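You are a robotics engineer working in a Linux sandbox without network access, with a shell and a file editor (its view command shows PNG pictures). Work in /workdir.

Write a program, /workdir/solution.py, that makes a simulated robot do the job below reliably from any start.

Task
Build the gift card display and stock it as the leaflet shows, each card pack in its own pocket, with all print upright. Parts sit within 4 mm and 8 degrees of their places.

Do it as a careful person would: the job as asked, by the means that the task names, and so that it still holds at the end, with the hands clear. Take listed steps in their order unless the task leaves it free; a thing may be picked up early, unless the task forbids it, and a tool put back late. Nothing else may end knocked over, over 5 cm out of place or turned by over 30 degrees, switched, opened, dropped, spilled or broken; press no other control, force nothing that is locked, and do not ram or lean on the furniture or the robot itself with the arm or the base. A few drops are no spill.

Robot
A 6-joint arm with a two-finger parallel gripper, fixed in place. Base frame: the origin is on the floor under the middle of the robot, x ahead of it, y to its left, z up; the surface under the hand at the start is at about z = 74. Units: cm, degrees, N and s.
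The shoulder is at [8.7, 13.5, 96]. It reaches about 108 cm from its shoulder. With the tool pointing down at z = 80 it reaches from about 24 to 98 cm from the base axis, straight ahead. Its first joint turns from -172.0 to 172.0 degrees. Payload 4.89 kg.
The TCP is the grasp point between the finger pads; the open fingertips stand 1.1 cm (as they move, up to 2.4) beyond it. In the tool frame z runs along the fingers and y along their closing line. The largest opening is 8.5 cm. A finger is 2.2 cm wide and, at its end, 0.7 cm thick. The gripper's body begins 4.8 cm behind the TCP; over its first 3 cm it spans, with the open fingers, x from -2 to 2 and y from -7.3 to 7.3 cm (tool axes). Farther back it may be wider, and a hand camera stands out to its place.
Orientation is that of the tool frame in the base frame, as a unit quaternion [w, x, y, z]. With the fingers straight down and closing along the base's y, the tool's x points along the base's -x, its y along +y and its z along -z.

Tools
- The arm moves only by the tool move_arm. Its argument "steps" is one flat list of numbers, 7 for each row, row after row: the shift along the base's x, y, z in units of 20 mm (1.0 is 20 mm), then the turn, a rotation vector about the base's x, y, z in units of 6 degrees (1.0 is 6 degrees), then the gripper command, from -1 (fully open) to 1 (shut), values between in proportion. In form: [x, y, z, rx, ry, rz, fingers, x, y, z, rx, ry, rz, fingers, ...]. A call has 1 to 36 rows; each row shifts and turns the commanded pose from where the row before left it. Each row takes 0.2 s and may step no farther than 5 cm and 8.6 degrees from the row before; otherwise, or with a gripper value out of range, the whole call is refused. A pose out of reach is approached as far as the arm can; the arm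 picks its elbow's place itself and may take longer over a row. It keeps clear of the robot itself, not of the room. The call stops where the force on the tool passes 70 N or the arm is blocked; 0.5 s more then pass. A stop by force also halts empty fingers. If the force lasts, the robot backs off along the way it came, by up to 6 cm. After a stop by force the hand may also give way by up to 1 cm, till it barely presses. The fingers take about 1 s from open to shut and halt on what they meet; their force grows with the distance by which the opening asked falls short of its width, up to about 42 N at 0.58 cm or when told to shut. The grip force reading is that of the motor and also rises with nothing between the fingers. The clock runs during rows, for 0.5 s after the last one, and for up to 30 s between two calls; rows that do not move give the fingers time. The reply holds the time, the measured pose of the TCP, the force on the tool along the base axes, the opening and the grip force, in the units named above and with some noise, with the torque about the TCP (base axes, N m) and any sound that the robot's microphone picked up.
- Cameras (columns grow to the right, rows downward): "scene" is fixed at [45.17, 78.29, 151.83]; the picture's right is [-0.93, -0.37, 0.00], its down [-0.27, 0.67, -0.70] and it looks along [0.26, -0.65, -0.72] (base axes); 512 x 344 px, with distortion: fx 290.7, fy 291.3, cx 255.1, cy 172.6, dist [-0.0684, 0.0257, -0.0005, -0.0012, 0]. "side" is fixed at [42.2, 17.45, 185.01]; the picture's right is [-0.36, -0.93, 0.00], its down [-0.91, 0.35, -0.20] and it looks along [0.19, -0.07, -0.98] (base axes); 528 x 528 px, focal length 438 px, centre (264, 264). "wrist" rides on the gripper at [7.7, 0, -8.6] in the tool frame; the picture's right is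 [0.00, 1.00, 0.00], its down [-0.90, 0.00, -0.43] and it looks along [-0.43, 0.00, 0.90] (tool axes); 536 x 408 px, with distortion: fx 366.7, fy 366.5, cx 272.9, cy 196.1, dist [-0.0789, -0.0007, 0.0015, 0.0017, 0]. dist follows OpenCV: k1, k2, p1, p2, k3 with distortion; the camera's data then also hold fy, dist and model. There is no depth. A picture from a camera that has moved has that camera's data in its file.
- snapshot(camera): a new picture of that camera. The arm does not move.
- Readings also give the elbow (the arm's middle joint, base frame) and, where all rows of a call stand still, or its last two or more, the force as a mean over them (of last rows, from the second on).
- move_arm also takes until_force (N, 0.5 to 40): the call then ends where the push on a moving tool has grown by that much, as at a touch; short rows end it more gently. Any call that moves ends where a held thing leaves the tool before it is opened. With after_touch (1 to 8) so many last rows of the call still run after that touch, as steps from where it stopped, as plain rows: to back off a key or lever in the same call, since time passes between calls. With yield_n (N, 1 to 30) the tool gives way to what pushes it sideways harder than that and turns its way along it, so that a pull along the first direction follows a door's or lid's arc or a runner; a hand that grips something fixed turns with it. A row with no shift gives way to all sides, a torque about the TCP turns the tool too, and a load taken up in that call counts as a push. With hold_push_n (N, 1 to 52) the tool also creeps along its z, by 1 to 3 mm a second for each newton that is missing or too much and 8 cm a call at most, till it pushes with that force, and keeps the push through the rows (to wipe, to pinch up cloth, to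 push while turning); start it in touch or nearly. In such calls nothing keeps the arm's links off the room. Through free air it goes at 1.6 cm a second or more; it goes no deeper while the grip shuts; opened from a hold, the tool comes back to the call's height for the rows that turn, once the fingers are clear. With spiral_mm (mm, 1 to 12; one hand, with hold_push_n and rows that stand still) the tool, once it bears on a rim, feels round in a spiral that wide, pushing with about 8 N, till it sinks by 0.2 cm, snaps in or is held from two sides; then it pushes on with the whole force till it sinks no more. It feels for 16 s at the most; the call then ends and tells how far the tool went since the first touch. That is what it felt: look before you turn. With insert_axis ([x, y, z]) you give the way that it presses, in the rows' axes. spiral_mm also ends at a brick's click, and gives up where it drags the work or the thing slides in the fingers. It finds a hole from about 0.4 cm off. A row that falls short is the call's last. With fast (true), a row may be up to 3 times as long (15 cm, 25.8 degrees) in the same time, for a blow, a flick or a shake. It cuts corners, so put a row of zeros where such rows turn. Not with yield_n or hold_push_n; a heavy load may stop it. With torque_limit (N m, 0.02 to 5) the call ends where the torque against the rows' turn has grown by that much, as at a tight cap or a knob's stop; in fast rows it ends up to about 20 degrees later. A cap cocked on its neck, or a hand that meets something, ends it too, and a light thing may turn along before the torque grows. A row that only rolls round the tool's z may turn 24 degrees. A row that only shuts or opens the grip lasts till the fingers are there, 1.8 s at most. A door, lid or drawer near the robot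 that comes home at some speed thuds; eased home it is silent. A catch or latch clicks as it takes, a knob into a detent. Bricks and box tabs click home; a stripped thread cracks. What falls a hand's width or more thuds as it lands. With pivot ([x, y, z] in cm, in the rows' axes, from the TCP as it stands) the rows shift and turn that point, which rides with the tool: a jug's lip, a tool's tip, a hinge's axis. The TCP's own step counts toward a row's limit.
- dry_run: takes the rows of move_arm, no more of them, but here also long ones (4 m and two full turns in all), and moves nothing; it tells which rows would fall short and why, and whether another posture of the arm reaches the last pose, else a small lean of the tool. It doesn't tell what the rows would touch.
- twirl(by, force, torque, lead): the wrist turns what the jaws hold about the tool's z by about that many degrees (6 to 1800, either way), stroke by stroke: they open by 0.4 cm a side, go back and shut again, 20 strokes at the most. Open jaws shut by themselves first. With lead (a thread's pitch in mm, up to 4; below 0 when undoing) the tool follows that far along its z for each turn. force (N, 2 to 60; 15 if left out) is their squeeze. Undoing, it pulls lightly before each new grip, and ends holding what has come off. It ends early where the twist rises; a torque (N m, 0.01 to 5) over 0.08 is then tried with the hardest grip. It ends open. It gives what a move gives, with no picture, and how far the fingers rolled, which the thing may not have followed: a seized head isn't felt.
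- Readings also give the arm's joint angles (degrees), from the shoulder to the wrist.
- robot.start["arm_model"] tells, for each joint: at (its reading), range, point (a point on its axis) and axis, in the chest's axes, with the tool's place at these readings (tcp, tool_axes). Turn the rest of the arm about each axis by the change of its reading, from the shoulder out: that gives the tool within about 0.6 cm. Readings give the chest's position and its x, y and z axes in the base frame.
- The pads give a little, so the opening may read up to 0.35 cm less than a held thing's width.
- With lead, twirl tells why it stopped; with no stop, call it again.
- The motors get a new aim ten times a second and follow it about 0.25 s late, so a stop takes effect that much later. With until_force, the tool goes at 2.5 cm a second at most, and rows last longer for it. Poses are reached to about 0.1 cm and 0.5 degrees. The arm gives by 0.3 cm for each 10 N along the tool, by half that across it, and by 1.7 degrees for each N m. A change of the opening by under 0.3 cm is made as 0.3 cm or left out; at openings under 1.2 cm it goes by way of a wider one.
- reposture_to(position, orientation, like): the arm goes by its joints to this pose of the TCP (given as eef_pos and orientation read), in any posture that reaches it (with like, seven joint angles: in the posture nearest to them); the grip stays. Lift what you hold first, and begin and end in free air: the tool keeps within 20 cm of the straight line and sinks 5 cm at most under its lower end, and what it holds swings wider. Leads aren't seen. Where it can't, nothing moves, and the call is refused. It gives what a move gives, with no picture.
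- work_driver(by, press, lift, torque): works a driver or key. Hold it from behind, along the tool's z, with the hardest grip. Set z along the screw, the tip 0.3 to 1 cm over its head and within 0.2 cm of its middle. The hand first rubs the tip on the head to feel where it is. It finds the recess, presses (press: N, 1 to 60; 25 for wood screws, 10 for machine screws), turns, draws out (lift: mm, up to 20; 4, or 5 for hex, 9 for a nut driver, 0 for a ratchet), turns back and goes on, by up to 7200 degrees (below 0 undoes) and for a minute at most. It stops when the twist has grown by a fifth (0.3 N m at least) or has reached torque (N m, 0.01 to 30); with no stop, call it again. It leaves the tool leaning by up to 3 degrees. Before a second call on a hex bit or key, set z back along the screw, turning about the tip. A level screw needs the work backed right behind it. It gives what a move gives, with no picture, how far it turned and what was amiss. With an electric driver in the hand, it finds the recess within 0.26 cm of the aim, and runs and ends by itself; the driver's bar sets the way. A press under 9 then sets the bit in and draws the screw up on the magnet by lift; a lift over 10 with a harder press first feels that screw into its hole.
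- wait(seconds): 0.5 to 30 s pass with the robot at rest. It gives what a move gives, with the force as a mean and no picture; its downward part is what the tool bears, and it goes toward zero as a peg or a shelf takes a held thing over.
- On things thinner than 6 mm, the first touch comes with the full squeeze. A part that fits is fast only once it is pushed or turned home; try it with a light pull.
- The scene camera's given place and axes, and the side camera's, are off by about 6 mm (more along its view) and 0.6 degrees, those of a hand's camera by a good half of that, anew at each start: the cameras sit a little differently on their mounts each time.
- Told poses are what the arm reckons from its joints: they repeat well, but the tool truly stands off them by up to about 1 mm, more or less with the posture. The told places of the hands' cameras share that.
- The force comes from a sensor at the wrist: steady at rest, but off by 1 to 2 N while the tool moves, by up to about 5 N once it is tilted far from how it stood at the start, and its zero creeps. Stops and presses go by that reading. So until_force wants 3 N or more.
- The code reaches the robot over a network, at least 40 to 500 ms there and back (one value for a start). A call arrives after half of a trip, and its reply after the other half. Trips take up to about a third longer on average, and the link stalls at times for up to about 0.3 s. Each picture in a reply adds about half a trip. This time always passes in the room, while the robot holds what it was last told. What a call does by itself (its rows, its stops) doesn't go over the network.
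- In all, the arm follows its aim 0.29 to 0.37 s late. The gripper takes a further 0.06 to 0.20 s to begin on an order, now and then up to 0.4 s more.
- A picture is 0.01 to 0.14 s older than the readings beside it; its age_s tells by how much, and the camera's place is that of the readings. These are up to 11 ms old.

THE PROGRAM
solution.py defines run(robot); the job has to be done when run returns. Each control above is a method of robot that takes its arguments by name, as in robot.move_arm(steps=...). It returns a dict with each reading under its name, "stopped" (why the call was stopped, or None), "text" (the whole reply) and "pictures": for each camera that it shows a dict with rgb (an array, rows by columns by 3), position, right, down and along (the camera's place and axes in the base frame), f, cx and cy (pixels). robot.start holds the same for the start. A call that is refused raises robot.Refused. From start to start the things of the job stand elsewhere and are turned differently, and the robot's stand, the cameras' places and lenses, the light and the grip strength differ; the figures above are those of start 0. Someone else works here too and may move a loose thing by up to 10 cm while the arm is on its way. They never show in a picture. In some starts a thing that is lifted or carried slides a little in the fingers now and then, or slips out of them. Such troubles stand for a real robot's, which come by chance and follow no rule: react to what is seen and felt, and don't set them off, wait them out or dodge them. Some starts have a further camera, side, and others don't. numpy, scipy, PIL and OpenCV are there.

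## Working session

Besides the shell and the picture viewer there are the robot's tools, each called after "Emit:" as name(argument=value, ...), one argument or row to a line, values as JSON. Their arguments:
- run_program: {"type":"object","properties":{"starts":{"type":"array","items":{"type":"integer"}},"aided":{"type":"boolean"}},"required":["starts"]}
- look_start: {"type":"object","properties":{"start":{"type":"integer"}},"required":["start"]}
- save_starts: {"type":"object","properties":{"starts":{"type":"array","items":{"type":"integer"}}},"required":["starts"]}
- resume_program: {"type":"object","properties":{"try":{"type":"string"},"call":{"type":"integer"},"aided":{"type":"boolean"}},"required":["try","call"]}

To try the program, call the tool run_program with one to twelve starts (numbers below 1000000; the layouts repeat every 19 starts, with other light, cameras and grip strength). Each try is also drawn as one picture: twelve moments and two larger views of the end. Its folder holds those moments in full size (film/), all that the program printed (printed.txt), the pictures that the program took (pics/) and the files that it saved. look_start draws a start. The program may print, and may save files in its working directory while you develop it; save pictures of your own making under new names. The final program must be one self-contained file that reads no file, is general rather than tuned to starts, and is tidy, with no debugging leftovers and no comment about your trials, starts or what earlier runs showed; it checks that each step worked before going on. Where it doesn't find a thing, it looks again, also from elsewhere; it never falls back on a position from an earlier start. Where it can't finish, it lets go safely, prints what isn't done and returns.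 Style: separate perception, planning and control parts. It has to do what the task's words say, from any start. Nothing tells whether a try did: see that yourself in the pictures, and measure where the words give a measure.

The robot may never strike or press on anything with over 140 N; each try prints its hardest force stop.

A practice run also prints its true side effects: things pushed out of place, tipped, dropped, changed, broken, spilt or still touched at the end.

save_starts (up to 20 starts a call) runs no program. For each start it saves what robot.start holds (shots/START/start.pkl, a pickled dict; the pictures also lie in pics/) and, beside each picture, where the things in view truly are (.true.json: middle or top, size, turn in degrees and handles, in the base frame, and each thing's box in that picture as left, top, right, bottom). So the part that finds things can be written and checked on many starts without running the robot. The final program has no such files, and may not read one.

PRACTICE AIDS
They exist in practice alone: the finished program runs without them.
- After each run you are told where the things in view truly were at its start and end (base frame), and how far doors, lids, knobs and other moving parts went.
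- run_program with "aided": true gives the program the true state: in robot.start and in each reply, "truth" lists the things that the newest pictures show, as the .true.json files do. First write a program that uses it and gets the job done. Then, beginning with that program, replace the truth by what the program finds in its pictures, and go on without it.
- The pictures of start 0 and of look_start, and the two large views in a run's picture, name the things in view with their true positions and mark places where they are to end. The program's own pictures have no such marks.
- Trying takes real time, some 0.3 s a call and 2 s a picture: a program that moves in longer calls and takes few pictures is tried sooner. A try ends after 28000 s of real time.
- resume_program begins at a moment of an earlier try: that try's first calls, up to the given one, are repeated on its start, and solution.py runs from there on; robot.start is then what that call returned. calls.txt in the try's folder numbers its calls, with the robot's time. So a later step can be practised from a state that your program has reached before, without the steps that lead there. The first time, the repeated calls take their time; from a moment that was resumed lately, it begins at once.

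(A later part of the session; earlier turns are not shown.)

```bash
cd /workdir/dev && cat src/60_kinematics.py src/70_planner.py
```

```text
# ======================================================================================
# Planning: reach, clearance and routes
# ======================================================================================

class Kinematics:
    """The arm's joints for a tool pose, in the elbow-up posture that it starts in."""

    LEAST_BEND = 13.0

    def __init__(self, start):
        model = start['arm_model']
        joints = [i for i, axis in enumerate(model['axis']) if np.linalg.norm(axis) > 0.5]
        points = np.array(model['point'], float)[joints] + start['chest position']
        across = np.array(model['axis'][joints[1]], float)
        tcp, along = np.array(model['tcp']) + start['chest position'], np.array(model['tool_axes'][2])
        self.hand = (tcp - points[4]) @ along
        wrist = tcp - self.hand * along
        self.origin = np.array([points[0, 0], points[0, 1], points[1, 2]])
        self.aside = (wrist - self.origin) @ across
        self.upper, self.fore, self.link = (np.linalg.norm(np.cross(end - start, across)) for start, end in
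                                            ((points[1], points[2]), (points[2], points[3]), (points[3], wrist)))
        self.limits = np.array(model['range'], float)[joints] + (5, -5)
        self.limits[2, 0] = self.LEAST_BEND

    def posture(self, tool):
        """Joint angles and spheres that fill the links, or None where the pose is out of reach."""
        along = tool[:3, 2]
        wrist = tool[:3, 3] - self.hand * along - self.origin
        radius = np.hypot(wrist[0], wrist[1])
        if radius < self.aside + 8:
            return None
        heading = np.arctan2(wrist[1], wrist[0]) - np.arcsin(self.aside / radius)
        ahead = np.array([np.cos(heading), np.sin(heading), 0])
        across = np.array([-ahead[1], ahead[0], 0])
        forward, rise = along @ ahead, along[2]
        link = unit(forward * UP - rise * ahead)
        fore_end = wrist - self.link * link - self.aside * across
        cosine = (fore_end @ fore_end - self.upper ** 2 - self.fore ** 2) / (2 * self.upper * self.fore)
        if abs(cosine) > 1 or abs(along @ across) > 0.96:
            return None
        bend = np.arccos(cosine)
        lean = np.arctan2(fore_end @ ahead, fore_end[2]) - np.arctan2(self.fore * np.sin(bend),
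                                                                      self.upper + self.fore * cosine)
        angles = np.degrees([heading, lean, bend, lean + bend + np.pi / 2 - np.arctan2(link @ ahead, link[2]),
                             np.arccos(along @ across), np.arctan2(tool[:3, 1] @ link, -tool[:3, 0] @ link)])
        if (angles < self.limits[:, 0]).any() or (angles > self.limits[:, 1]).any():
            return None
        elbow = self.upper * (np.sin(lean) * ahead + np.cos(lean) * UP)
        side = self.aside * across
        centres = np.vstack([np.linspace(elbow / 2, elbow, 5) + side, np.linspace(elbow, fore_end, 9),
                             np.linspace(fore_end + side / 2, fore_end + side, 2), [wrist - 5 * link, wrist]])
        return angles, np.hstack([centres + self.origin, np.full((len(centres), 1), 6.2)])

    def reaches(self, *tools):
        return all(self.posture(tool) is not None for tool in tools)

    def attitude(self, tool):
        """The tool's tilt from straight down, and its spin counted as the wrist would wind it."""
        axis = np.cross(-UP, tool[:3, 2])
        tilt = unit(axis) * angle_between(-UP, tool[:3, 2])
        level = frame(turn=-tilt) @ tool @ POINTING_DOWN
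        spin = np.degrees(np.arctan2(level[1, 0], level[0, 0]))
        posture = self.posture(tool)
        unwound = posture[0][0] - posture[0][5] if posture else np.degrees(np.arctan2(tool[1, 3], tool[0, 3]))
        return np.append(tilt, unwound + wrapped(spin - unwound))

    def between(self, start, end, shares):
        """Poses along the straight way from one pose to another."""
        first, last = self.attitude(start), self.attitude(end)
        poses = []
        for share in shares:
            attitude = first + share * (last - first)
            place = start[:3, 3] + share * (end[:3, 3] - start[:3, 3])
            poses.append(frame(place, attitude[:3]) @ frame(turn=attitude[3] * UP) @ POINTING_DOWN)
        return poses

    def span(self, start, end, shift, turn):
        """How many steps of this shift and turn lie between two poses."""
        change = self.attitude(end) - self.attitude(start)
        return max(np.linalg.norm(end[:3, 3] - start[:3, 3]) / shift,
                   (np.linalg.norm(change[:3]) + abs(change[3])) / turn)


def placed(pose, spheres):
    return np.hstack([carried(pose, spheres[:, :3]), spheres[:, 3:]])


def skin_spheres(shape, pose):
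    return np.hstack([carried(pose, shape.skin), np.zeros((len(shape.skin), 1))])


def clearance(spheres, things, enough=6.0):
    """The least distance from the spheres to the things, capped at what is enough."""
    least = enough
    for thing in things:
        shape = thing.shape
        local = carried(inverse(thing.pose), spheres[:, :3])
        rough = np.linalg.norm(np.maximum(np.abs(local - shape.middle) - shape.size / 2, 0), axis=1)
        near = rough - spheres[:, 3] < least
        if near.any():
            least = min(least, (shape.gaps(local[near]) - spheres[near, 3]).min())
    return least


def lowest(spheres):
    return (spheres[:, 2] - spheres[:, 3]).min()


class Router:
    """Finds ways for the hand, and what it holds, that keep clear of the known things."""

    HEADROOM = 7.0

    def __init__(self, kinematics):
        self.kinematics = kinematics

    def room(self, tools, body, things, headroom=0.0):
        """The least clearance of arm and body over these poses; far below zero if out of reach."""
        postures = [self.kinematics.posture(tool) for tool in tools]
        if any(posture is None for posture in postures):
            return -99.0
        if len(tools) > 1 and np.abs(np.diff([angles for angles, _ in postures], axis=0)).max() > 60:
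            return -99.0
        spheres = np.vstack([placed(tool, body) for tool in tools] + [links for _, links in postures])
        return min(clearance(spheres, things), lowest(spheres) - TABLE_HEIGHT - headroom)

    def room_along(self, start, end, body, things, headroom=0.0):
        count = int(self.kinematics.span(start, end, 1.5, 7.0)) + 2
        return self.room(self.kinematics.between(start, end, np.linspace(0, 1, count)), body, things, headroom)

    def raised(self, tool, body, level, pull):
        """The pose that has the body's lowest point at the level, drawn toward the robot if need be."""
        high = shifted(tool, UP * max(0.0, level - lowest(placed(tool, body))))
        inward = unit((self.kinematics.origin - tool[:3, 3]) * (1, 1, 0))
        for distance in np.arange(pull, pull + 30, 1.5):
            if self.kinematics.reaches(shifted(high, distance * inward)):
                return shifted(high, distance * inward)
        return None

    def route(self, start, goal, body, things):
        """Waypoints up from the start, across and down to the goal, or None."""
        if not self.kinematics.reaches(goal):
            return None
        needs = [min(1.0, self.room([tool], body, things) - 0.1) for tool in (start, goal)]
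        if self.kinematics.span(start, goal, 6, 25) < 1 and self.room_along(start, goal, body, things) > min(needs):
            return [goal]
        for margin in (3.0, 2.0, 1.2):
            for pull in (0, 8, 16):
                for level in TABLE_HEIGHT + self.HEADROOM + np.array([0.1, 3, 6, 9, 12, 15, 19, 24]):
                    first, last = (self.raised(tool, body, level, pull) for tool in (start, goal))
                    if first is None or last is None:
                        continue
                    legs = [(first, last, margin, self.HEADROOM - margin - 1), (last, goal, needs[1], 0),
                            (start, first, needs[0], 0)]
                    if all(self.room_along(a, b, body, things, headroom) > need for a, b, need, headroom in legs):
                        return [first, last, goal]
        return None


def viewpoint(target, distance, heading, slant):
    """The tool pose whose camera sees the target along the heading, at a slant from straight down."""
    tool = frame(turn=heading * UP) @ frame(turn=(0, 25.5 - slant, 0)) @ POINTING_DOWN
    camera = tool @ CAMERA_MOUNT
    return shifted(tool, np.asarray(target) - distance * camera[:3, 2] - camera[:3, 3])


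# ======================================================================================
# Planning: seats, grasps and transfers
# ======================================================================================

@dataclass(eq=False)
class Seat:
    """A place for a part: its pose in the base's frame, or in the robot's if it isn't in the display."""
    name: str
    shape: Shape
    local: np.ndarray
    base: Thing = None
    supports: list = field(default_factory=list)
    colour: str = None
    part: Thing = None
    detour: float = 0.0

    def takes(self, part):
        return part.shape is self.shape and self.colour in (None, part.colour)

    @property
    def turns(self):
        """The ways round in which a part may sit here."""
        return [np.eye(4), HALF_TURN] if self.base and self.shape in (SHELF, PACK) else [np.eye(4)]

    @property
    def pose(self):
        """Where the seat is, going by how the parts that carry it truly stand."""
        nominal, drifts = self.base.pose @ self.local if self.base else self.local, []
        for support in self.supports:
            if support.part:
                ideal = self.base.pose @ support.local
                touch = np.clip(carried(inverse(ideal), nominal[:3, 3]), support.shape.low, support.shape.high)
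                drifts.append(carried(support.part.pose, touch) - carried(ideal, touch))
        return shifted(nominal, np.mean(drifts, axis=0) * (1, 1, 0)) if drifts else nominal

    def turn_of(self, part):
        """The way round in which the part stands here; None if it isn't well in its place."""
        for turn in self.turns if self.takes(part) and part.pose is not None else ():
            centre = frame(self.shape.middle)
            miss = offset(self.pose @ centre, part.pose @ turn @ centre)
            if np.linalg.norm(miss[:3]) < 0.35 and np.linalg.norm(miss[3:]) < 5:
                return turn
        return None


def assembly_order(base, plan):
    """The seats in the leaflet's order."""
    names = {-1: 'left', 1: 'right'}
    sides = [Seat(f'{names[way]} side', SIDE, frame((way * SIDE_X, SIDE_Y, SLOT_FLOOR), 90 * UP), base)
             for way in names]
    shelves = [Seat(f'shelf {row + 1}', SHELF, frame((0, SIDE_Y + x, SLOT_FLOOR + floor - SHELF_LIP)), base, sides)
               for row, (x, floor) in enumerate(NOTCHES)]
    packs = [Seat(f'{plan[row, way]} pack', PACK, shelves[row].local @ frame((way * POCKET_X, 0, POCKET_FLOOR)),
                  base, [shelves[row]], plan[row, way]) for row in (2, 1, 0) for way in names]
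    header = Seat('header', HEADER, frame((0, SIDE_Y + FORK_X, SLOT_FLOOR + FORK_FLOOR - HEADER_TAB)), base, sides)
    return [*sides, *shelves, *packs, header, Seat('strip', STRIP, frame((0, STRIP_Y, SLOT_FLOOR)), base)]


@dataclass(eq=False)
class Grasp:
    """The frame of the fingertips in a part's own frame, and the width that they close on."""
    tips: np.ndarray
    width: float
    cost: float

    def tool(self, pose, roll=0.0):
        """The tool's pose on a part at this pose; a roll leans it out of the plane of the pads."""
        return pose @ self.tips @ frame((0, 0, -0.5), (roll, 0, 0)) @ frame((0, 0, 0.5 - fingertip(self.width)))

    @property
    def hold(self):
        return inverse(self.tool(np.eye(4)))

    def squared(self, hold):
        """A part's pose in the tool once the pads have drawn it into their plane."""
        step = offset(np.eye(4), hold @ inverse(self.hold)) * (1, 0, 1, 0, 1, 0)
        return frame(step[:3], step[3:]) @ self.hold


def face_grasps(shape):
    """Grasps on the two broad faces. The camera is on the side of the near end; pitch leans the hand that way."""
    half, top = shape.size[0] / 2, shape.size[2]
    if shape is SIDE:
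        spots = [(way, x, z, pitch, cost + (way > 0) * 0.5) for way in (-1, 1)
                 for pitch in (0, 15, 30, 45, 60, -15, -30)
                 for x, z, cost in ((1.65, 7.9, 0), (6.4, 11.9, 1.5), (-3.15, 5.2, 2))]
    elif shape is SHELF:
        spots = [(way, x, 1.2, pitch, abs(x) / 4) for way in (-1, 1) for x in (0, -3, 3, -6, 6)
                 for pitch in (0, 15, 30, -15, -30, -45)]
    elif shape is PACK:
        spots = [(way, way * x, top - 1.6, pitch, abs(x) / 2) for way in (-1, 1) for x in (0, 2.6, -2.6)
                 for pitch in (0, 15, 30, 45, 60, -15, -30, -45)]
    else:
        depth = 3.0 if shape is HEADER else 1.0
        ends = ((6.5, 0), (6, 15), (5, 30), (4, 45), (3.5, 60), (3.2, 72), (7, -15), (7, -30), (9, -45))
        spots = [(way, way * (half - end), top - depth - max(pitch, 0) / 80, pitch, 0)
                 for way in (-1, 1) for end, pitch in ends]
    return [Grasp(frame((x, 0, z), (0, way * pitch, 0)) @ frame(turn=(way > 0) * 180 * UP) @ POINTING_DOWN,
                  shape.size[1], cost) for way, x, z, pitch, cost in spots]


def edge_grasps(shape):
    """Grasps across a part that lies on either face, with the hand leaning to the end that is to come up."""
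    x_axis, y_axis, _ = np.eye(3)
    if shape is SIDE:
        spots = [((4.185, 0, 8.6), 7.13, UP, 0.0), ((6.585, 0, 11.6), 2.33, UP, 0.5)]
    else:
        low, high = SHELF_LIP * (shape is SHELF), shape.size[2]
        spots = [((way * share * shape.size[0], 0, (low + high) / 2), high - low, way * x_axis, 4 * abs(share))
                 for way in (-1, 1) for share in (0, 0.15, 0.3, -0.15)]
    thin, found = shape.size[1] < 1, []
    for (spot, width, end, cost), face, lean, way in itertools.product(spots, (-1, 1), (45, 30, 18, 60), (-1, 1)):
        sine, cosine = np.sin(np.radians(lean)), np.cos(np.radians(lean))
        along, closing = -(cosine * face * y_axis + sine * end), way * face * np.cross(y_axis, end)
        tips = frame(spot + face * y_axis * ((0.05 if thin else 0.25) + 1.1 * sine - shape.size[1] / 2))
        tips[:3, :3] = np.column_stack([np.cross(closing, along), closing, along])
        found.append(Grasp(tips, width, 2 + cost + 0.5 * (way < 0) + (lean / 10 if thin else abs(lean - 40) / 30)))
    return found


@lru_cache(maxsize=None)
def grasps(shape):
    found = face_grasps(shape)
    if shape in (PACK, SHELF, STRIP):
        over = frame((0, 0, SHELF_LIP * (shape is SHELF))) @ flips(shape)[2]
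        found += [replace(grasp, tips=over @ grasp.tips, cost=grasp.cost + 1) for grasp in found]
    return found if shape is HEADER else found + edge_grasps(shape)


@dataclass
class Pick:
    """How to take a part: the fingers come in with this opening, from this far back along the tool."""
    grasp: Grasp
    roll: float
    opening: float
    back: float
    lift: float

    def poses(self, part):
        grip = self.grasp.tool(part.pose, self.roll)
        return grip @ frame((0, 0, -self.back)), grip


@dataclass
class Drop:
    """How to set a part down: from the hover height to the release height, both over its place."""
    hover: float
    release: float
    opening: float
    back: float


@dataclass
class Transfer:
    part: Thing
    pick: Pick
    seat: Seat
    turn: np.ndarray


class Planner:
    """Chooses grasps that are in reach and keep clear of things, where a part is taken and where it goes."""

    ROOM, ARRIVAL, MOST_TILT = 0.22, 2.2, 76

    def __init__(self, router):
        self.router, self.kinematics = router, router.kinematics

    def way_out(self, tool, opening, part, others):
        """How far the open hand backs off to be clear of the part, and its least room on that way."""
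        hand = hand_spheres(round(opening, 1))
        back = next((back for back in np.arange(1.0, 20, 0.5)
                     if clearance(placed(tool @ frame((0, 0, -back)), hand_spheres(0.0)), [part]) > 0.8), 20.0)
        tools = [tool @ frame((0, 0, -step)) for step in np.linspace(0, back, 5)]
        if clearance(np.vstack([placed(step, hand) for step in tools]), [part]) < 0.1:
            return back, -1.0
        return back, self.router.room(tools, hand, others)

    @staticmethod
    def hover_height(shape, pose, others):
        """The height over its place from which a part comes between the things round it."""
        return next((height + 0.1 for height in np.arange(7, 0.9, -0.1)
                     if clearance(skin_spheres(shape, shifted(pose, height * UP)), others) < 0.45), 1.0)

    def pick(self, part, grasp, roll, lift, others):
        """The pick with the most room for the fingers, or None."""
        grip, options = grasp.tool(part.pose, roll), []
        if not self.kinematics.reaches(grip, shifted(grip, lift * UP)):
            return None
        for slack in (2.0, 1.4, 0.9):
            opening = min(FULL_OPENING, grasp.width + slack + abs(roll) / 25)
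            back, room = self.way_out(grip, opening, part, others)
            options.append((min(room, slack / 2), Pick(grasp, roll, opening, back, lift)))
        room, pick = max(options, key=lambda option: option[0])
        return pick if room > self.ROOM else None

    def drop(self, part, hold, width, pose, others):
        """The deepest release of a part, held at this pose in the tool, that the hand has room for; or None."""
        tool = pose @ inverse(hold)
        if not self.kinematics.reaches(tool):
            return None
        hover = self.hover_height(part.shape, pose, others)
        if not self.kinematics.reaches(shifted(tool, (hover + self.ARRIVAL + 0.8) * UP)):
            return None
        for release in np.arange(0, min(1.55, hover - 0.9), 0.1):
            there = replace(part, pose=shifted(pose, release * UP))
            for slack, need in ((1.6, 0.8), (0.7, self.ROOM)) if hover < 1.5 else ((0.7, self.ROOM),):
                opening = float(np.clip(width + slack, 1.3, FULL_OPENING))
                back, room = self.way_out(shifted(tool, release * UP), opening, there, others)
                if room > need:
                    return Drop(hover, release, opening, back)
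        return None

    def strain(self, tool):
        """What it costs to tilt the tool and to wind the wrist that far."""
        tilt = angle_between(tool[:3, 2], -UP)
        return tilt / 30 + abs(self.kinematics.attitude(tool)[3]) / 400 if tilt < self.MOST_TILT else np.inf

    def ending(self, part, grasp, seats, others):
        """The cheapest of the seats for a part in this grasp, as (cost, seat, turn)."""
        goals = [(seat.detour + self.strain(grasp.tool(seat.pose @ turn)), seat, turn)
                 for seat in seats for turn in seat.turns]
        best = np.inf, None, None
        for cost, seat, turn in sorted(goals, key=lambda goal: goal[0]):
            drop = cost < best[0] and self.drop(part, grasp.hold, grasp.width, seat.pose @ turn, others)
            if drop and cost + drop.release < best[0]:
                best = cost + drop.release, seat, turn
        return best

    def transfer(self, part, seats, others):
        """The best way to take the part and put it in one of the seats; None if there is none."""
        lift = self.hover_height(part.shape, part.pose, others)
        rolls = (0, 2, -2, 4, -4, 6, -6) if lift > 1.5 else (0, 6, -6, 11, -11, 16, -16, 22, -22)
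        strains = [(grasp.cost + self.strain(grasp.tool(part.pose)), grasp) for grasp in grasps(part.shape)]
        choices = [(cost + abs(roll) * 2 / rolls[1], grasp, roll) for cost, grasp in strains for roll in rolls]
        endings, best = {}, (np.inf, None)
        for cost, grasp, roll in sorted(choices, key=lambda choice: choice[0]):
            if cost >= best[0]:
                break
            if grasp not in endings:
                endings[grasp] = self.ending(part, grasp, seats, others)
            extra, seat, turn = endings[grasp]
            pick = cost + extra < best[0] and self.pick(part, grasp, roll, lift + 0.3, others)
            if pick:
                best = cost + extra, Transfer(part, pick, seat, turn)
        return best[1]

    def free_spots(self, near, others):
        """A few roomy spots on the table, at a handy distance from the robot."""
        spots = grid(np.arange(36, 81, 3), np.arange(-48, 49, 3), [TABLE_HEIGHT])
        spots = spots[np.abs(np.linalg.norm((spots - self.kinematics.origin)[:, :2], axis=1) - 60) < 13]
        rooms = np.array([clearance(np.array([[*spot + 2 * UP, 0]]), others, 22.0) for spot in spots])
        merits, chosen = rooms - 0.08 * np.linalg.norm(spots - near, axis=1), []
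        for _ in range(3):
            chosen.append(spots[merits.argmax()])
            merits[np.linalg.norm(spots - chosen[-1], axis=1) < 8] = -np.inf
        return chosen

    def stopovers(self, part, seat, others):
        """Places where a part can be stood for a new grasp: upright if it can be, else on its end."""
        ends = [(0, 90, 0), (0, -90, 0)] if abs(part.pose[2, 0]) < 0.9 else []
        if part.shape is STRIP:
            return [Seat('slot of the strip', STRIP, seat.local @ turn @ STRIP.rest(tilt), seat.base)
                    for turn in (np.eye(4), HALF_TURN) for tilt in ends]
        return [Seat('free spot', part.shape, frame(spot, yaw * UP) @ part.shape.rest(tilt), detour=rank + 20 * any(tilt))
                for rank, spot in enumerate(self.free_spots(part.middle, others) if part.shape not in RACKS else [])
                for yaw in range(0, 360, 45) for tilt in [(0, 0, 0), *ends]]

    def plan(self, parts, seat, things):
        """The next transfer that brings one of the parts to the seat, or nearer to being fit for it."""
        for direct, part in itertools.product((True, False), parts):
            others = [thing for thing in things if thing is not part]
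            transfer = self.transfer(part, [seat] if direct else self.stopovers(part, seat, others), others)
            if transfer:
                return transfer
        return None
```

```bash
cd /workdir/dev && cat src/80_control.py src/90_job.py
```

```text
# ======================================================================================
# Control: the arm
# ======================================================================================

class Trouble(Exception):
    """A step didn't go as planned."""


class Arm:
    """Moves the tool through poses, works the fingers and takes pictures."""

    MOST_ROWS, TOUCH = 36, 8

    def __init__(self, robot, kinematics, camera):
        self.robot, self.kinematics, self.camera = robot, kinematics, camera
        self.reading, self.asked = robot.start, FULL_OPENING

    @property
    def tool(self):
        w, x, y, z = self.reading['orientation']
        return frame(self.reading['eef_pos'], Rotation.from_quat([x, y, z, w]).as_rotvec(degrees=True))

    @property
    def opening(self):
        return float(self.reading['width'])

    def run(self, poses, **options):
        """Goes through the poses, a row for each; returns why it stopped, if it did."""
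        fingers = float(np.clip(1 - 2 * self.asked / FULL_OPENING, -1, 1))
        for first in range(0, len(poses), self.MOST_ROWS):
            aim, rows = self.tool, []
            for pose in poses[first:first + self.MOST_ROWS]:
                shift, turn = pose[:3, 3] - aim[:3, 3], turn_of(pose @ inverse(aim))
                excess = max(1.0, np.linalg.norm(shift) / 4.9, np.linalg.norm(turn) / 8.5)
                rows += [*(shift / excess / 2), *(turn / excess / 6), fingers]
                aim = frame(aim[:3, 3] + shift / excess, turn_of(frame(turn=turn / excess) @ aim))
            try:
                self.reading = self.robot.move_arm(steps=[float(value) for value in rows], **options)
            except self.robot.Refused as refusal:
                return f'refused: {refusal}'
            miss = offset(aim, self.tool)
            if self.reading['stopped'] or np.linalg.norm(miss[:3]) > 1.0 or np.linalg.norm(miss[3:]) > 3:
                return self.reading['stopped'] or 'fell short'
        return None

    def eased(self, start, end, shift, turn):
        """Poses from start to end that speed up and slow down gently."""
        span = self.kinematics.span(start, end, shift, turn)
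        if span < 0.005:
            return []
        count = int(np.ceil(span + 2)) if span > 0.5 else 2
        speeds = np.minimum(np.minimum(np.arange(count), np.arange(count)[::-1]) + 1, 3.0)
        return self.kinematics.between(start, end, np.cumsum(speeds) / speeds.sum())

    def follow(self, waypoints, shift=4.0, turn=8.0):
        """Goes straight from waypoint to waypoint; returns why it stopped, if it did."""
        poses, start = [], self.tool
        for waypoint in waypoints:
            leg = self.eased(start, waypoint, shift, turn)
            if poses and len(poses) + len(leg) >= self.MOST_ROWS:
                stopped, poses = self.run(poses), []
                if stopped:
                    return stopped
            poses, start = poses + leg, waypoint
        return self.run(poses + [start])

    def slide(self, shift, step=1.0):
        """Shifts the tool without turning it; returns why it stopped, if it did."""
        return self.follow([shifted(self.tool, shift)], step)

    def feel(self, shift, force, step=0.3):
        """Shifts the tool slowly, or till it touches; returns why it stopped, if it did."""
        count = int(np.linalg.norm(shift) / step) + 1
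        return self.run([shifted(self.tool, shift * (i + 1) / count) for i in range(count)], until_force=force)

    def align(self, hold, goal):
        """Brings a frame that rides with the tool to the goal, first its turn and then its place, or till it touches."""
        for attempt in range(5):
            now = self.tool @ hold
            miss = goal[:3, 3] - now[:3, 3]
            if attempt < 3 and np.abs(turn_of(goal @ inverse(now))).max() > 0.33:
                end = goal @ inverse(hold)
                stopped = self.run(self.eased(self.tool, end, 0.5, 2.0) + [end], until_force=self.TOUCH)
            elif np.linalg.norm(miss[:2]) > 0.05 or abs(miss[2]) > 0.15:
                stopped = self.feel(miss, self.TOUCH, 0.5)
            else:
                break
            if stopped:
                return stopped
        return None

    def grip(self, opening):
        self.asked = opening
        return self.run([self.tool] * 2)

    def picture(self):
        picture = Picture(self.robot.snapshot(camera='wrist')['pictures']['wrist'], self.camera, self.opening)
        self.camera.note_mount(inverse(self.tool) @ picture.told)
        return picture


class Hand:
    """Takes the gripper, its camera and the part that it holds round the known things."""

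    def __init__(self, arm, router, scene):
        self.arm, self.router, self.scene = arm, router, scene
        self.part, self.hold = None, None

    @property
    def body(self):
        spheres = hand_spheres(round(self.arm.opening, 1))
        return np.vstack([spheres, skin_spheres(self.part.shape, self.hold)]) if self.part else spheres

    def travel(self, goal, room=-1.0):
        """Goes to the goal; False if there is no way, or if there isn't that much room there."""
        things = self.scene.known(self.part)
        if goal is None or self.router.room([goal], self.body, things) < room:
            return False
        waypoints = self.router.route(self.arm.tool, goal, self.body, things)
        stopped = waypoints and self.arm.follow(waypoints, *((3.0, 7.0) if self.part else (4.0, 8.0)))
        if stopped:
            raise Trouble(f'the arm stopped on its way: {stopped}')
        return bool(waypoints)

    def look(self, target, views, count=1):
        """Pictures of the target from the first views (distance, heading, slant) that the hand can get to."""
        reached = (self.arm.picture() for view in views if self.travel(viewpoint(target, *view), 1.5))
        return list(itertools.islice(reached, count))

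    def measure(self, fresh=False):
        """Takes a picture and sees how the part lies in the hand; gives the picture and whether the part shows."""
        if self.arm.opening < 0.2:
            raise Trouble(f'the {self.part.name} has slipped out')
        picture = self.arm.picture()
        self.part.pose = picture.tool @ self.hold
        seen = (self.scene.hold_in(picture, self.part, fresh)
                or self.scene.hold_in(picture, self.part, pivots=np.arange(-18, 19, 4.5)))
        self.hold = inverse(picture.tool) @ self.part.pose
        return picture, seen

    def let_go(self, opening, back):
        self.arm.grip(opening)
        self.part = None
        self.arm.feel(-back * self.arm.tool[:3, 2], 12, 0.5)

    def rise(self):
        """Lifts the empty hand over the things round it and opens it."""
        tool = self.arm.tool
        tops = [thing.heights[1] for thing in self.scene.known(self.scene.leaflet)
                if np.linalg.norm((thing.middle - tool[:3, 3])[:2]) < 20]
        clear = self.router.raised(tool, hand_spheres(FULL_OPENING), TABLE_HEIGHT + max([6, *tops]) + 1, 0)
        if not self.travel(clear):
            self.arm.feel(8 * UP, self.arm.TOUCH, 0.5)
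        self.arm.grip(FULL_OPENING)


# ======================================================================================
# Control: looking round
# ======================================================================================

SURVEYS = [[((44, -2), 60, -5, 10), ((48, 38), 60, 45, 12), ((78, 38), 54, 65, 22), ((86, 14), 56, 0, 32),
            ((86, -14), 56, -15, 32), ((64, 20), 52, -70, 22), ((76, -40), 54, -70, 22), ((46, -42), 60, -55, 12),
            ((62, -28), 52, 70, 22)],
           [((40, -30), 54, -100, 15), ((70, -44), 54, -35, 28), ((72, -14), 52, -75, 25), ((90, 0), 58, 0, 38),
            ((72, 14), 52, 75, 25), ((70, 44), 54, 25, 28), ((40, 30), 54, 100, 15), ((46, 0), 52, 60, 18)]]
BASE_VIEWS = [[(36, 100, 15), (36, 0, 15), (36, -100, 15), (34, 0, 50)],
              [(40, 55, 25), (40, -55, 25), (42, 0, 35), (32, 20, 20)]]


class Lookout:
    """Takes the pictures that the scene needs, and more from elsewhere where something isn't found."""

    def __init__(self, hand):
        self.hand, self.scene, self.seats = hand, hand.scene, []

    @property
    def display(self):
        return [self.scene.base] + [seat.part for seat in self.seats if seat.part]

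    def survey(self, views):
        return [picture for spot, *view in views for picture in self.hand.look((*spot, TABLE_HEIGHT + 2), [view])]

    def look_round(self, spot, distance=42):
        """Pictures of a spot from the robot's side and from both hands."""
        bearing, pictures = heading_of(spot - self.hand.router.kinematics.origin), []
        for turn in (75, 0, -75):
            views = [(distance + farther, bearing + share * turn, slant) for share in (1, 0.7, 0.4)
                     for farther in (0, 8) for slant in (28, 40, 15, 52)]
            pictures += self.hand.look(spot, views)
        return pictures

    def take_stock(self):
        """Finds all things and reads the leaflet."""
        scene, pictures = self.scene, []
        for views, close_views in zip(SURVEYS, BASE_VIEWS):
            pictures += self.survey(views)
            scene.sketch(pictures)
            if scene.base.pose is not None:
                pictures += self.hand.look(scene.base.middle + 1.3 * UP, close_views, len(close_views))
                if calibrate(scene.camera, pictures, scene.base):
                    break
        else:
            raise Trouble('the base is not found')
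        scene.leaflet.pose = None
        scene.find_missing(pictures)
        if scene.missing():
            pictures = self.survey(SURVEYS[1])
            scene.find_missing(pictures, fallen=True)
        if scene.leaflet.pose is None:
            raise Trouble('the leaflet is not found')
        plan = scene.read_plan(pictures) or scene.read_plan(self.look_round(scene.leaflet.middle, 50))
        if plan is None:
            raise Trouble('the leaflet cannot be read')
        self.seats = assembly_order(scene.base, plan)

    def view_display(self, target, turns=(0,)):
        """Pictures of the display from its front, turned by so much."""
        ahead = heading_of(self.scene.base.pose[:3, 1])
        return [picture for turn in turns for picture in self.hand.look(target, [
            (distance, ahead + turn + aside, slant) for aside in (0, 25, -25, 60, -60)
            for distance in (34, 40) for slant in (45, 35, 25)])]

    def check(self, seat, part):
        """Sees whether a part that was let go sits in its seat."""
        target = carried(self.scene.base.pose, seat.local[:3, 3] / 2 + 5 * UP)
        for turns in ((0,), (40, -40)):
            pictures = self.view_display(target, turns)
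            self.scene.register(pictures, self.display)
            self.scene.find_at(part, pictures, seat.pose)
            if seat.turn_of(part) is not None:
                seat.part = part
                return
        raise Trouble(f'the {seat.name} is not in its seat')

    def check_stopover(self, part):
        """Sees whether a part that was stood somewhere for a new grasp still stands there, and which way up."""
        pictures = self.look_round(part.middle, 36)
        if not self.scene.refit(part, pictures, freedom(part, 0.8)):
            raise Trouble(f'the {part.name} does not stand as it was put')
        self.scene.face_print(part, pictures, fallen=True)

    def review(self, spot):
        """Finds again whatever has moved or fallen round a spot."""
        scene = self.scene
        pictures = self.look_round(np.append(spot[:2], TABLE_HEIGHT + 2))
        scene.forget_moved([part for part in scene.parts if part.pose is not None and part not in self.display], pictures)
        scene.find_missing(pictures, [(middle - 30, middle + 30) for middle in spot[:2]], fallen=True)
        for views in SURVEYS:
            if scene.missing():
                scene.find_missing(self.survey(views), fallen=True)


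# ======================================================================================
# Control: the job
# ======================================================================================

class Job:
    """Fills the seats in their order, and takes up again what goes wrong."""

    MOST_ATTEMPTS = 10
    NUDGES = (0, 0), (0, 0), (0, 0.15), (0, -0.15), (0.15, 0), (-0.15, 0)

    def __init__(self, robot):
        self.scene, kinematics = Scene(), Kinematics(robot.start)
        self.arm, self.router = Arm(robot, kinematics, self.scene.camera), Router(kinematics)
        self.planner, self.hand = Planner(self.router), Hand(self.arm, self.router, self.scene)
        self.lookout = Lookout(self.hand)
        self.attempts, self.vouched, self.home = Counter(), set(), None

    def confirm(self, part, shift):
        """Sees from here that the part is where it was, unless other views have just vouched for it."""
        if not self.scene.refit(part, [self.arm.picture()], freedom(part, shift)) and part not in self.vouched:
            raise Trouble(f'the {part.name} has moved')

    def approach(self, part, pick):
        """Brings the open fingers in line with the part, looking at it on the way."""
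        hand, entry = self.hand, pick.poses(part)[0]
        stands = (self.router.raised(shifted(entry @ frame((0, 0, -back)), rise * UP), hand.body, 0, 0)
                  for back, rise in itertools.product((4, 7, 10, 14), (0, 3, 6)))
        if not any(hand.travel(stand, 1.5) for stand in stands):
            raise Trouble(f'there is no way to the {part.name}')
        self.confirm(part, 0.8)
        self.arm.grip(pick.opening)
        if not hand.travel(pick.poses(part)[0]):
            raise Trouble(f'there is no way to the {part.name}')
        self.confirm(part, 0.5)
        entry = pick.poses(part)[0]
        if np.abs(offset(self.arm.tool, entry) / (0.25, 0.25, 1, 1.5, 1.5, 1.5)).max() > 1:
            self.arm.align(np.eye(4), entry)

    def take(self, part, pick):
        arm, hand = self.arm, self.hand
        self.approach(part, pick)
        if arm.feel(pick.poses(part)[1][:3, 3] - arm.tool[:3, 3], arm.TOUCH, 0.5):
            hand.let_go(pick.opening, pick.back)
            raise Trouble(f'the fingers met something at the {part.name}')
        arm.grip(0.0)
        if abs(arm.opening - pick.grasp.width) > 0.3:
            hand.let_go(pick.opening, pick.back)
            raise Trouble(f'the {part.name} is not in the grip')
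        self.home = Seat(f'old place of the {part.name}', part.shape, part.pose)
        hand.part, hand.hold = part, pick.grasp.squared(inverse(arm.tool) @ part.pose)
        stopped = arm.slide(pick.lift * UP, 0.6)
        if stopped:
            raise Trouble(f'the {part.name} did not come up: {stopped}')
        if not hand.measure(fresh=True)[1] and part not in self.vouched:
            arm.feel(-pick.lift * UP, arm.TOUCH)
            part.pose = self.home.pose
            hand.let_go(pick.opening, pick.back)
            raise Trouble(f'the {part.name} is not held as it should be')

    def plan_drop(self, seat, turn):
        part = self.hand.part
        drop = self.planner.drop(part, self.hand.hold, self.arm.opening, seat.pose @ turn, self.scene.known(part))
        if drop is None:
            raise Trouble(f'the hand has no room at the {seat.name}')
        return drop

    def measure(self, seat):
        """Sees how the part lies in the hand and where the display stands from here."""
        picture, _ = self.hand.measure()
        if seat.base:
            self.scene.register([picture], self.lookout.display)
        for support in seat.supports:
            if support.shape is SHELF:
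                self.scene.refit(support.part, [picture], (0.25, 0.15, 0.05, 0.1, 0.1, 0.5))

    def put(self, seat, turn):
        """Lowers the held part into the seat and lets it go there."""
        arm, hand, skin = self.arm, self.hand, self.hand.part.shape.skin

        def over_seat(height, nudge=(0, 0)):
            return shifted(seat.pose @ turn, seat.pose[:3, :2] @ nudge + height * UP)

        def heights():
            return (carried(arm.tool @ hand.hold, skin) - carried(over_seat(0), skin))[:, 2]

        drop = self.plan_drop(seat, turn)
        if not hand.travel(over_seat(drop.hover + self.planner.ARRIVAL) @ inverse(hand.hold)):
            raise Trouble(f'there is no way to the {seat.name}')
        for nudge in self.NUDGES:
            self.measure(seat)
            drop = self.plan_drop(seat, turn)
            arm.align(hand.hold, over_seat(drop.hover + 0.2))
            self.measure(seat)
            arm.align(hand.hold, over_seat(drop.hover, nudge))
            arm.feel((drop.release - 0.15 * (drop.release == 0) - heights().mean()) * UP, 15 if drop.hover > 1.5 else 6)
            self.measure(seat)
            if heights().max() < drop.release + 0.9:
                hand.part.pose = seat.pose @ turn
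                hand.let_go(drop.opening, drop.back)
                return
            arm.slide((drop.hover + 1.0 - heights().min()) * UP, 0.6)
        raise Trouble(f'the {hand.part.name} did not go in')

    def recover(self, part, before):
        """Empties the hand and finds out what is where now."""
        arm, hand = self.arm, self.hand
        if hand.part and arm.opening > 0.2:
            with suppress(Trouble):
                self.put(self.home, np.eye(4))
        spot = arm.tool[:3, 3] if hand.part or part.pose is None else part.middle
        if hand.part:
            self.set_down()
        hand.rise()
        self.lookout.review(spot)
        if part.pose is not None and np.abs(offset(before, part.pose) / (1, 1, 1, 8, 8, 8)).max() < 0.5:
            self.vouched.add(part)
        else:
            self.vouched.discard(part)

    def set_down(self):
        """Lowers whatever is in the hand till it rests, and lets it go."""
        arm, hand, part = self.arm, self.hand, self.hand.part
        if arm.opening > 0.2:
            arm.feel((TABLE_HEIGHT - lowest(placed(arm.tool, hand.body))) * UP, 5, 0.5)
            hand.let_go(min(arm.opening + 1.0, FULL_OPENING), 3.0)
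        hand.part, part.pose = None, None

    def carry_out(self, transfer, seat):
        if transfer is None:
            self.attempts[seat] += 3
            raise Trouble(f'no grasp is found for the {seat.name}')
        self.take(transfer.part, transfer.pick)
        self.put(transfer.seat, transfer.turn)
        self.hand.rise()
        if transfer.seat is seat:
            self.lookout.check(seat, transfer.part)
        else:
            self.lookout.check_stopover(transfer.part)

    def parts_for(self, seat):
        parts = [part for part in self.scene.known(*self.lookout.display) if seat.takes(part)]
        return sorted(parts, key=lambda part: np.linalg.norm(part.middle - self.router.kinematics.origin))

    def next_seat(self):
        """The first empty seat that can be filled."""
        return next((seat for seat in self.lookout.seats
                     if not seat.part and self.attempts[seat] < self.MOST_ATTEMPTS and self.parts_for(seat)
                     and all(support.part for support in seat.supports)), None)

    def work(self):
        """Does the job, and returns the seats that are left empty."""
        self.lookout.take_stock()
        for seat in iter(self.next_seat, None):
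            self.attempts[seat] += 1
            transfer = self.planner.plan(self.parts_for(seat), seat, self.scene.known())
            part = transfer.part if transfer else self.parts_for(seat)[0]
            before = part.pose
            try:
                self.carry_out(transfer, seat)
            except Trouble as trouble:
                print(f'Looking again, as {trouble}.')
                self.recover(part, before)
        return [seat for seat in self.lookout.seats if not seat.part]


def run(robot):
    job = Job(robot)
    try:
        empty = job.work()
        print(f'Not done: {", ".join(seat.name for seat in empty)}.' if empty else 'The display is built and stocked.')
    except Trouble as trouble:
        print(f'Not done: {trouble}.')
```

```bash
cd /workdir/dev && cat f_log.py build.py ed.py lib.py rl.py s1.py lg.sh t16.py; ls
```

```text
import pickle,time,traceback,builtins
_L=[]; _T0=time.time(); _CALLS=[]; _LOGF=open('log.txt','w'); _EV=[]
np.set_printoptions(precision=2,suppress=True,linewidth=200)
_PK=open('rec.pkl','wb')
def _dump(x): pickle.dump(x,_PK); _PK.flush()
def _log(*a): builtins.print(*a,file=_LOGF,flush=True)
def print(*a):
    _log('PRINT',*a); _EV.append(' '.join(map(str,a)))
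class _Rec:
    def __init__(s,r): s.r=r; s.start=r.start; s.Refused=r.Refused; s.n=0; s.truth=None; s.np=0
    def __getattr__(s,name):
        def call(**k):
            out=getattr(s.r,name)(**k); s.n+=1; _dump(('call',name,k,{a:b for a,b in out.items() if a!='pictures'}))
            if out.get('truth'): s.truth=out['truth']
            if name=='snapshot': s.np+=1; _log(f'  #{s.n} snap {s.np-1}')
            else: _log(f"  #{s.n} {name} {len(k.get('steps',[]))//7}r {k.get('until_force','')} t={out['time']} p={out['eef_pos']} F={out['ft_force']} T={out['ft_torque']} w={out['width']} g={out['gripper_force']}",out['stopped'] or '',*[l for l in out['text'].split('\n') if 'sound' in l or 'heard' in l])
            return out
        return call
def _wrap(cls,name,after):
    f=getattr(cls,name)
    def g(self,*a,**k):
        t=time.process_time()
        try: r=f(self,*a,**k)
        except Trouble as e: _log(f'{name} TROUBLE {e}'); raise
        m=after(self,r,*a,**k)
        if m: _log(f'{name}: {m} ({time.process_time()-t:.1f}s)')
        return r
    setattr(cls,name,g)
_fe=fit_edges; _FITS=[]; _LAST=[]
def fit_edges(pictures,things,anchor,spread,others=()):
    f=_fe(pictures,things,anchor,spread,others); _LAST.append(f); return f
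def _best():
    f=max(_LAST,key=lambda f:f.support,default=None); n=len(_LAST); _LAST.clear()
    return f'sup {f.support:.2f} weak {f.weakest:.2f} of {f.expected:.0f} n{n}' if f else ''
def _clear(cls,name):
    f=getattr(cls,name)
    def g(self,*a,**k):
        _LAST.clear(); self._was={t:t.pose for t in self.known()}; return f(self,*a,**k)
    setattr(cls,name,g)
def _note(s,kind,t):
    _dump(('fit',_REC.n,kind,t.name,None if t.pose is None else t.pose.copy(),[(o.name,o.pose.copy()) for o in s.known(t)],s.camera.error,s.camera.mount,s._was.get(t)))
    if t.pose is None: return 'NONE'
    return offset(s._was[t],t.pose) if t in s._was else f'at {t.middle} up {t.pose[2,:3]}'
for _n in('refit','hold_in','register','find','find_at'): _clear(Scene,_n)
_wrap(Scene,'refit',lambda s,r,t,*a:f'{t.name} {r} {_note(s,"refit",t)} {_best()}')
_wrap(Scene,'hold_in',lambda s,r,p,t,*a,**k:f'{t.name} {r} {_note(s,"hold",t)} {_best()}')
_wrap(Scene,'register',lambda s,r,*a:f'{r} {_note(s,"register",s.base)} {_best()}')
_wrap(Scene,'find',lambda s,r,t,*a:f'{t.name} {_note(s,"find",t)} {_best()}')
_wrap(Scene,'face_print',lambda s,r,t,*a,**k:f'{t.name} up {t.pose[2,:3]}' if _REC.n>30 else None)
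_wrap(Scene,'find_at',lambda s,r,t,p,place:f'== {t.name} {_note(s,"at",t) is None or ""} {None if t.pose is None else offset(place,t.pose)} {_best()}')
_wrap(Planner,'plan',lambda s,r,*a:(f'{r.part.name} -> {r.seat.name} tilt {angle_between(r.pick.grasp.tool(r.part.pose)[:3,2],-UP):.0f} tips {offset(POINTING_DOWN,r.pick.grasp.tips)} roll {r.pick.roll} open {r.pick.opening:.1f} back {r.pick.back} lift {r.pick.lift:.1f}' if r else 'NONE'))
_wrap(Router,'route',lambda s,r,*a:'NONE' if r is None else None)
_wrap(Job,'plan_drop',lambda s,r,*a:f'hover {r.hover:.1f} rel {r.release:.1f} open {r.opening:.1f} back {r.back}')
_wrap(Job,'take',lambda s,r,*a:f'hold {offset(POINTING_DOWN,s.hand.hold)}')
_wrap(Job,'put',lambda s,r,*a:'ok')
_wrap(Job,'measure',lambda s,r,seat:f'part-seat {offset(seat.pose,s.hand.part.pose if s.hand.part.pose[:3,0]@seat.pose[:3,0]>0 else s.hand.part.pose@HALF_TURN)}')
_run=run
def run(robot):
    global _REC
    _REC=_Rec(robot); _dump(('start',{a:b for a,b in robot.start.items() if a!='pictures'}))
    try: _run(_REC)
    except Exception: _log(traceback.format_exc()); _EV.append(traceback.format_exc()[-300:])
    finally:
        builtins.print(len(_EV)-1,'troubles;',_EV[-1][:300])
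import glob,sys
src=''.join(open(f).read() for f in sorted(glob.glob('/workdir/dev/src/*.py')))
src=src.rstrip('\n')+'\n'
for f in sys.argv[1:]: src+='\n\n'+open(f'/workdir/dev/{f}').read()
open('/workdir/solution.py','w').write(src)
print(len(src.splitlines()),'lines')
def sub(p,*pairs):
    p='/workdir/dev/'+p; s=open(p).read()
    for a,b in pairs:
        assert s.count(a)==1,(p,a,s.count(a))
        s=s.replace(a,b)
    open(p,'w').write(s)
import glob,sys,types,pickle,numpy as np,cv2
src=''.join(open(f).read() for f in sorted(glob.glob('/workdir/dev/src/*.py')))
open('/workdir/dev/sol.py','w').write(src)
from sol import *
import sol
np.set_printoptions(precision=3,suppress=True,linewidth=170)
def from_truth(t):
    return frame((t['centre'][0],t['centre'][1],t['foot_top_z'][0]),(0,0,t['yaw']))
def draw(pic,things,others=(),sc=2,flip=True):
    im=np.clip(pic.rgb[...,::-1]*(0.6+0.4*pic.free()[...,None])+60*(1-pic.free()[...,None]),0,255).astype(np.uint8)
    im=cv2.resize(im,None,fx=sc,fy=sc,interpolation=cv2.INTER_CUBIC)
    for th in things:
        s=EdgeSight(pic,th,[o for o in others if o is not th],4,th.pose)
        if not len(s.pixels): continue
        m,c=s.nearest_edges(1.5)
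        for p,mm,cc,w in zip(s.pixels,m,c,s.weights):
            col=(0,255,0) if abs(mm)<1 and cc>2.5 else (0,0,255)
            if w<0.1: col=(255,128,0)
            cv2.circle(im,tuple(int(round(v)) for v in ((p+0.5)*sc-0.5)*8),10,col,-1,cv2.LINE_AA,3)
    return np.ascontiguousarray(im[::-1,::-1]) if flip else im
def tile(ims,n=2,path='/workdir/view/a.png'):
    ims=list(ims)
    while len(ims)%n: ims.append(ims[0]*0)
    cv2.imwrite(path,np.vstack([np.hstack(ims[i:i+n]) for i in range(0,len(ims),n)]))
SH={'stepped side':SIDE,'card shelf':SHELF,'orange strip':STRIP,'header sign':HEADER,'display base':BASE,'side rack':SIDE_RACK,'sign rack':SIGN_RACK,'leaflet':LEAFLET}
def truth_things(truths):
    th={}
    for tr in truths:
        for t in tr or []: th[(t['name'],tuple(t['centre']))]=t
    out=[]
    for t in th.values():
        sh=SH.get(t['name'],PACK); pose=from_truth(t)
        if sh is LEAFLET: pose=frame((*t['centre'][:2],74),(0,0,t['yaw']))@frame((0,-9.55,0))@LEAFLET_REST
        out.append(Thing(t['name'],sh,'',pose))
    return out
def surveys():
    for f in sorted(glob.glob('/workdir/runs/*/survey.pkl')):
        S=pickle.load(open(f,'rb')); cam=WristCamera()
        yield int(f.split('start')[1].split('/')[0]),cam,[Picture(s[1],cam,s[5]) for s in S],truth_things([s[2] for s in S])
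CO={'stepped side':'yellow','card shelf':'white','orange strip':'coral','header sign':'blue','display base':'blue','leaflet':'white'}
def err(pose,T,name,shape):
    best=None
    for t in T:
        if t.name!=name: continue
        o=offset(t.pose,pose)
        if shape is not SIDE and abs(o[5])>90: o=offset(t.pose,pose@frame(turn=(0,0,180)))
        if best is None or np.linalg.norm(o[:3])<np.linalg.norm(best[:3]): best=o
    return best
from lib import *
import json,os
from PIL import Image
NM={'side':'stepped side','shelf':'card shelf','strip':'orange strip','header':'header sign','base':'display base','leaflet':'leaflet'}
def shape_of(n,pose=None): return {'side':SIDE,'shelf':SHELF,'strip':STRIP,'header':HEADER,'base':BASE,'leaflet':LEAFLET,'rack':SIDE_RACK}.get(n,PACK)
def colour_of(n): return {'side':'yellow','shelf':'white','strip':'coral','header':'blue','base':'blue','leaflet':'white','rack':'white'}.get(n,n.split()[0])
def thing(n,p): return Thing(n,shape_of(n),colour_of(n),p)
def things(L):
    out=[thing(n,p) for n,p in L]
    for t in out:
        if t.name=='rack' and t.pose[1,3]>0: t.shape=SIGN_RACK
    return out
def tool(r):
    w,x,y,z=r['orientation']; return frame(r['eef_pos'],Rotation.from_quat([x,y,z,w]).as_rotvec(degrees=True))
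class Run:
    def __init__(s,name):
        s.dir=f'/workdir/runs/{name}'; s.calls=[None]; s.fits=[]
        with open(s.dir+'/rec.pkl','rb') as f:
            while True:
                try: x=pickle.load(f)
                except Exception: break
                if x[0]=='start': s.start=x[1]
                elif x[0]=='call': s.calls.append(x[1:])
                else: s.fits.append(x[1:])
        s.cam=WristCamera()
        if s.fits: s.cam.error,s.cam.mount,s.cam.calibrated=s.fits[-1][5],s.fits[-1][6],True
    def reading(s,n): return next(c[2] for c in s.calls[n:0:-1] if c[0]!='snapshot')
    def pic(s,n):
        f=sorted(glob.glob(f'{s.dir}/pics/*_wrist.json'),key=lambda f:int(os.path.basename(f).split('_')[0]))[len(s.snaps(1,n))]
        d=json.load(open(f)); d['rgb']=np.array(Image.open(f[:-4]+'png').convert('RGB'))
        p=Picture(d,s.cam,s.reading(n)['width']); assert np.linalg.norm(p.tool[:3,3]-s.reading(n)['eef_pos'])<0.7,(f,n)
        return p
    def snaps(s,a,b): return [n for n in range(a,b+1) if s.calls[n][0]=='snapshot']
    def true(s,n,name,near):
        tn=NM.get(name,name.replace(' pack',' card pack'))
        tr=[t for t in s.calls[n][2].get('truth') or [] if t['name']==tn]
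        return min(tr,key=lambda t:np.linalg.norm(t['centre']-near)) if tr else None
if __name__=='__main__':
    lim=float(sys.argv[2])
    for d in sorted(glob.glob(f'/workdir/runs/{sys.argv[1]}*')):
        R=Run(os.path.basename(d)); out=[]
        for n,kind,name,pose,oth,ce,mo,was in R.fits:
            if pose is None or name=='leaflet': continue
            th=thing(name,pose); t=R.true(n,name,th.middle)
            if t is None: continue
            e=(t['centre']-th.middle)@pose[:3,:3]
            if np.abs(e).max()>lim and np.abs(e).max()<15: out.append(f"{n}{kind[0]}:{name[:5]}{np.round(e,1)}".replace(' ',''))
        print(d[-7:],len(out),*out[:9])
import re,sys,glob
for f in sorted(glob.glob(f'/workdir/runs/{sys.argv[1]}*/log.txt')):
    out=[];k=0;stage=0
    for l in open(f):
        if l.startswith('plan:') and 'NONE' not in l: k+=1; stage=0; nm=l.split()[1]
        m=re.match(r'hold_in: (.*) (True|False) \[(.*)\] sup',l)
        if m:
            stage+=1; v=[float(x) for x in m[3].split()]
            if max(map(abs,v[:3]))>0.22 or abs(v[4])>1.5: out.append(f'{k}{nm}.{stage}:z{v[2]:.1f}'+(f'x{v[0]:.1f}' if abs(v[0])>.2 else '')+(f'p{v[4]:.0f}' if abs(v[4])>1.5 else ''))
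        if l.startswith('  #') and 'left the tool' in l: out.append(f'{k}{nm}:OUT')
        if 'has moved' in l and l.startswith('PRINT') and k<6: out.append(f'{k}{nm}:MOVED')
    print(f.split('/')[3],' '.join(out))
#!/bin/bash
# lg.sh run pattern before after
grep -m1 -B$3 -A$4 -E "$2" /workdir/runs/$1/log.txt | sed -E 's/ T=\[[^]]*\]//; s/ \([0-9.]+s\)//; s/; the commanded pose is now the measured one//; s/ g=[0-9.]+//; s/ t=[0-9.]+//; s/move_arm //; s/ +/ /g; s/\[ /[/g' | cut -c1-170
from lib import *
st=pickle.load(open('/workdir/shots/0/start.pkl','rb'))
PLAN={(2,-1):'orange',(2,1):'blue',(1,-1):'purple',(1,1):'pink',(0,-1):'green',(0,1):'red'}
base=Thing('base',BASE,'blue',frame((67.5,-3,74),-90*UP)); seats=assembly_order(base,PLAN)
P=Planner(Router(Kinematics(st)))
def rel(seat,grasp,others):
    for r in np.arange(0,4,0.1):
        pose=shifted(seat.pose,r*UP); part=Thing('',seat.shape,'',pose)
        if P.way_out(grasp.tool(pose),max(1.3,grasp.width+0.7),part,others)[1]>0.22: return f'{r:.1f}'
    return ' - '
for i,ends,depths in((12,(1.2,2,3,4,8.5),(1.0,1.6,2.2)),(10,(1.3,2.3,4.3,6.3),(1.6,2.2,2.8)),(9,(1.3,2.3,4.3,6.3),(1.6,2.2,2.8))):
    seat=seats[i]; others=[base]+[Thing('',s.shape,'',s.pose) for s in seats[:i]]; sh=seat.shape
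    print(seat.name,'pitch 0 20 30 38 45 52 60 70')
    for end in ends:
        way=1 if seat.local[0,3]>=0 else -1
        print('end',end,' | '.join(' '.join(rel(seat,Grasp(frame((way*(sh.size[0]/2-end),0,sh.size[2]-d),(0,way*p,0))@frame(turn=(way>0)*180*UP)@POINTING_DOWN,sh.size[1],0),others) for p in (0,20,30,38,45,52,60,70)) for d in depths))
base.py
build.py
c0.npy
ed.py
f_log.py
f_prec.py
f_survey.py
layouts.py
lg.sh
lib.py
m1.py
m2.py
meas.py
mont.py
rl.py
s1.py
show.py
sol.py
src
src_v3
t1.py
t10.py
t11.py
t12.py
t13.py
t14.py
t15.py
t16.py
t17.py
t2.py
t3.py
t4.py
t5.py
t6.py
t7.py
t8.py
t9.py
tr.py
truths.pkl
v1.py
v2.py
v3.py
v4.py
v5.py
```

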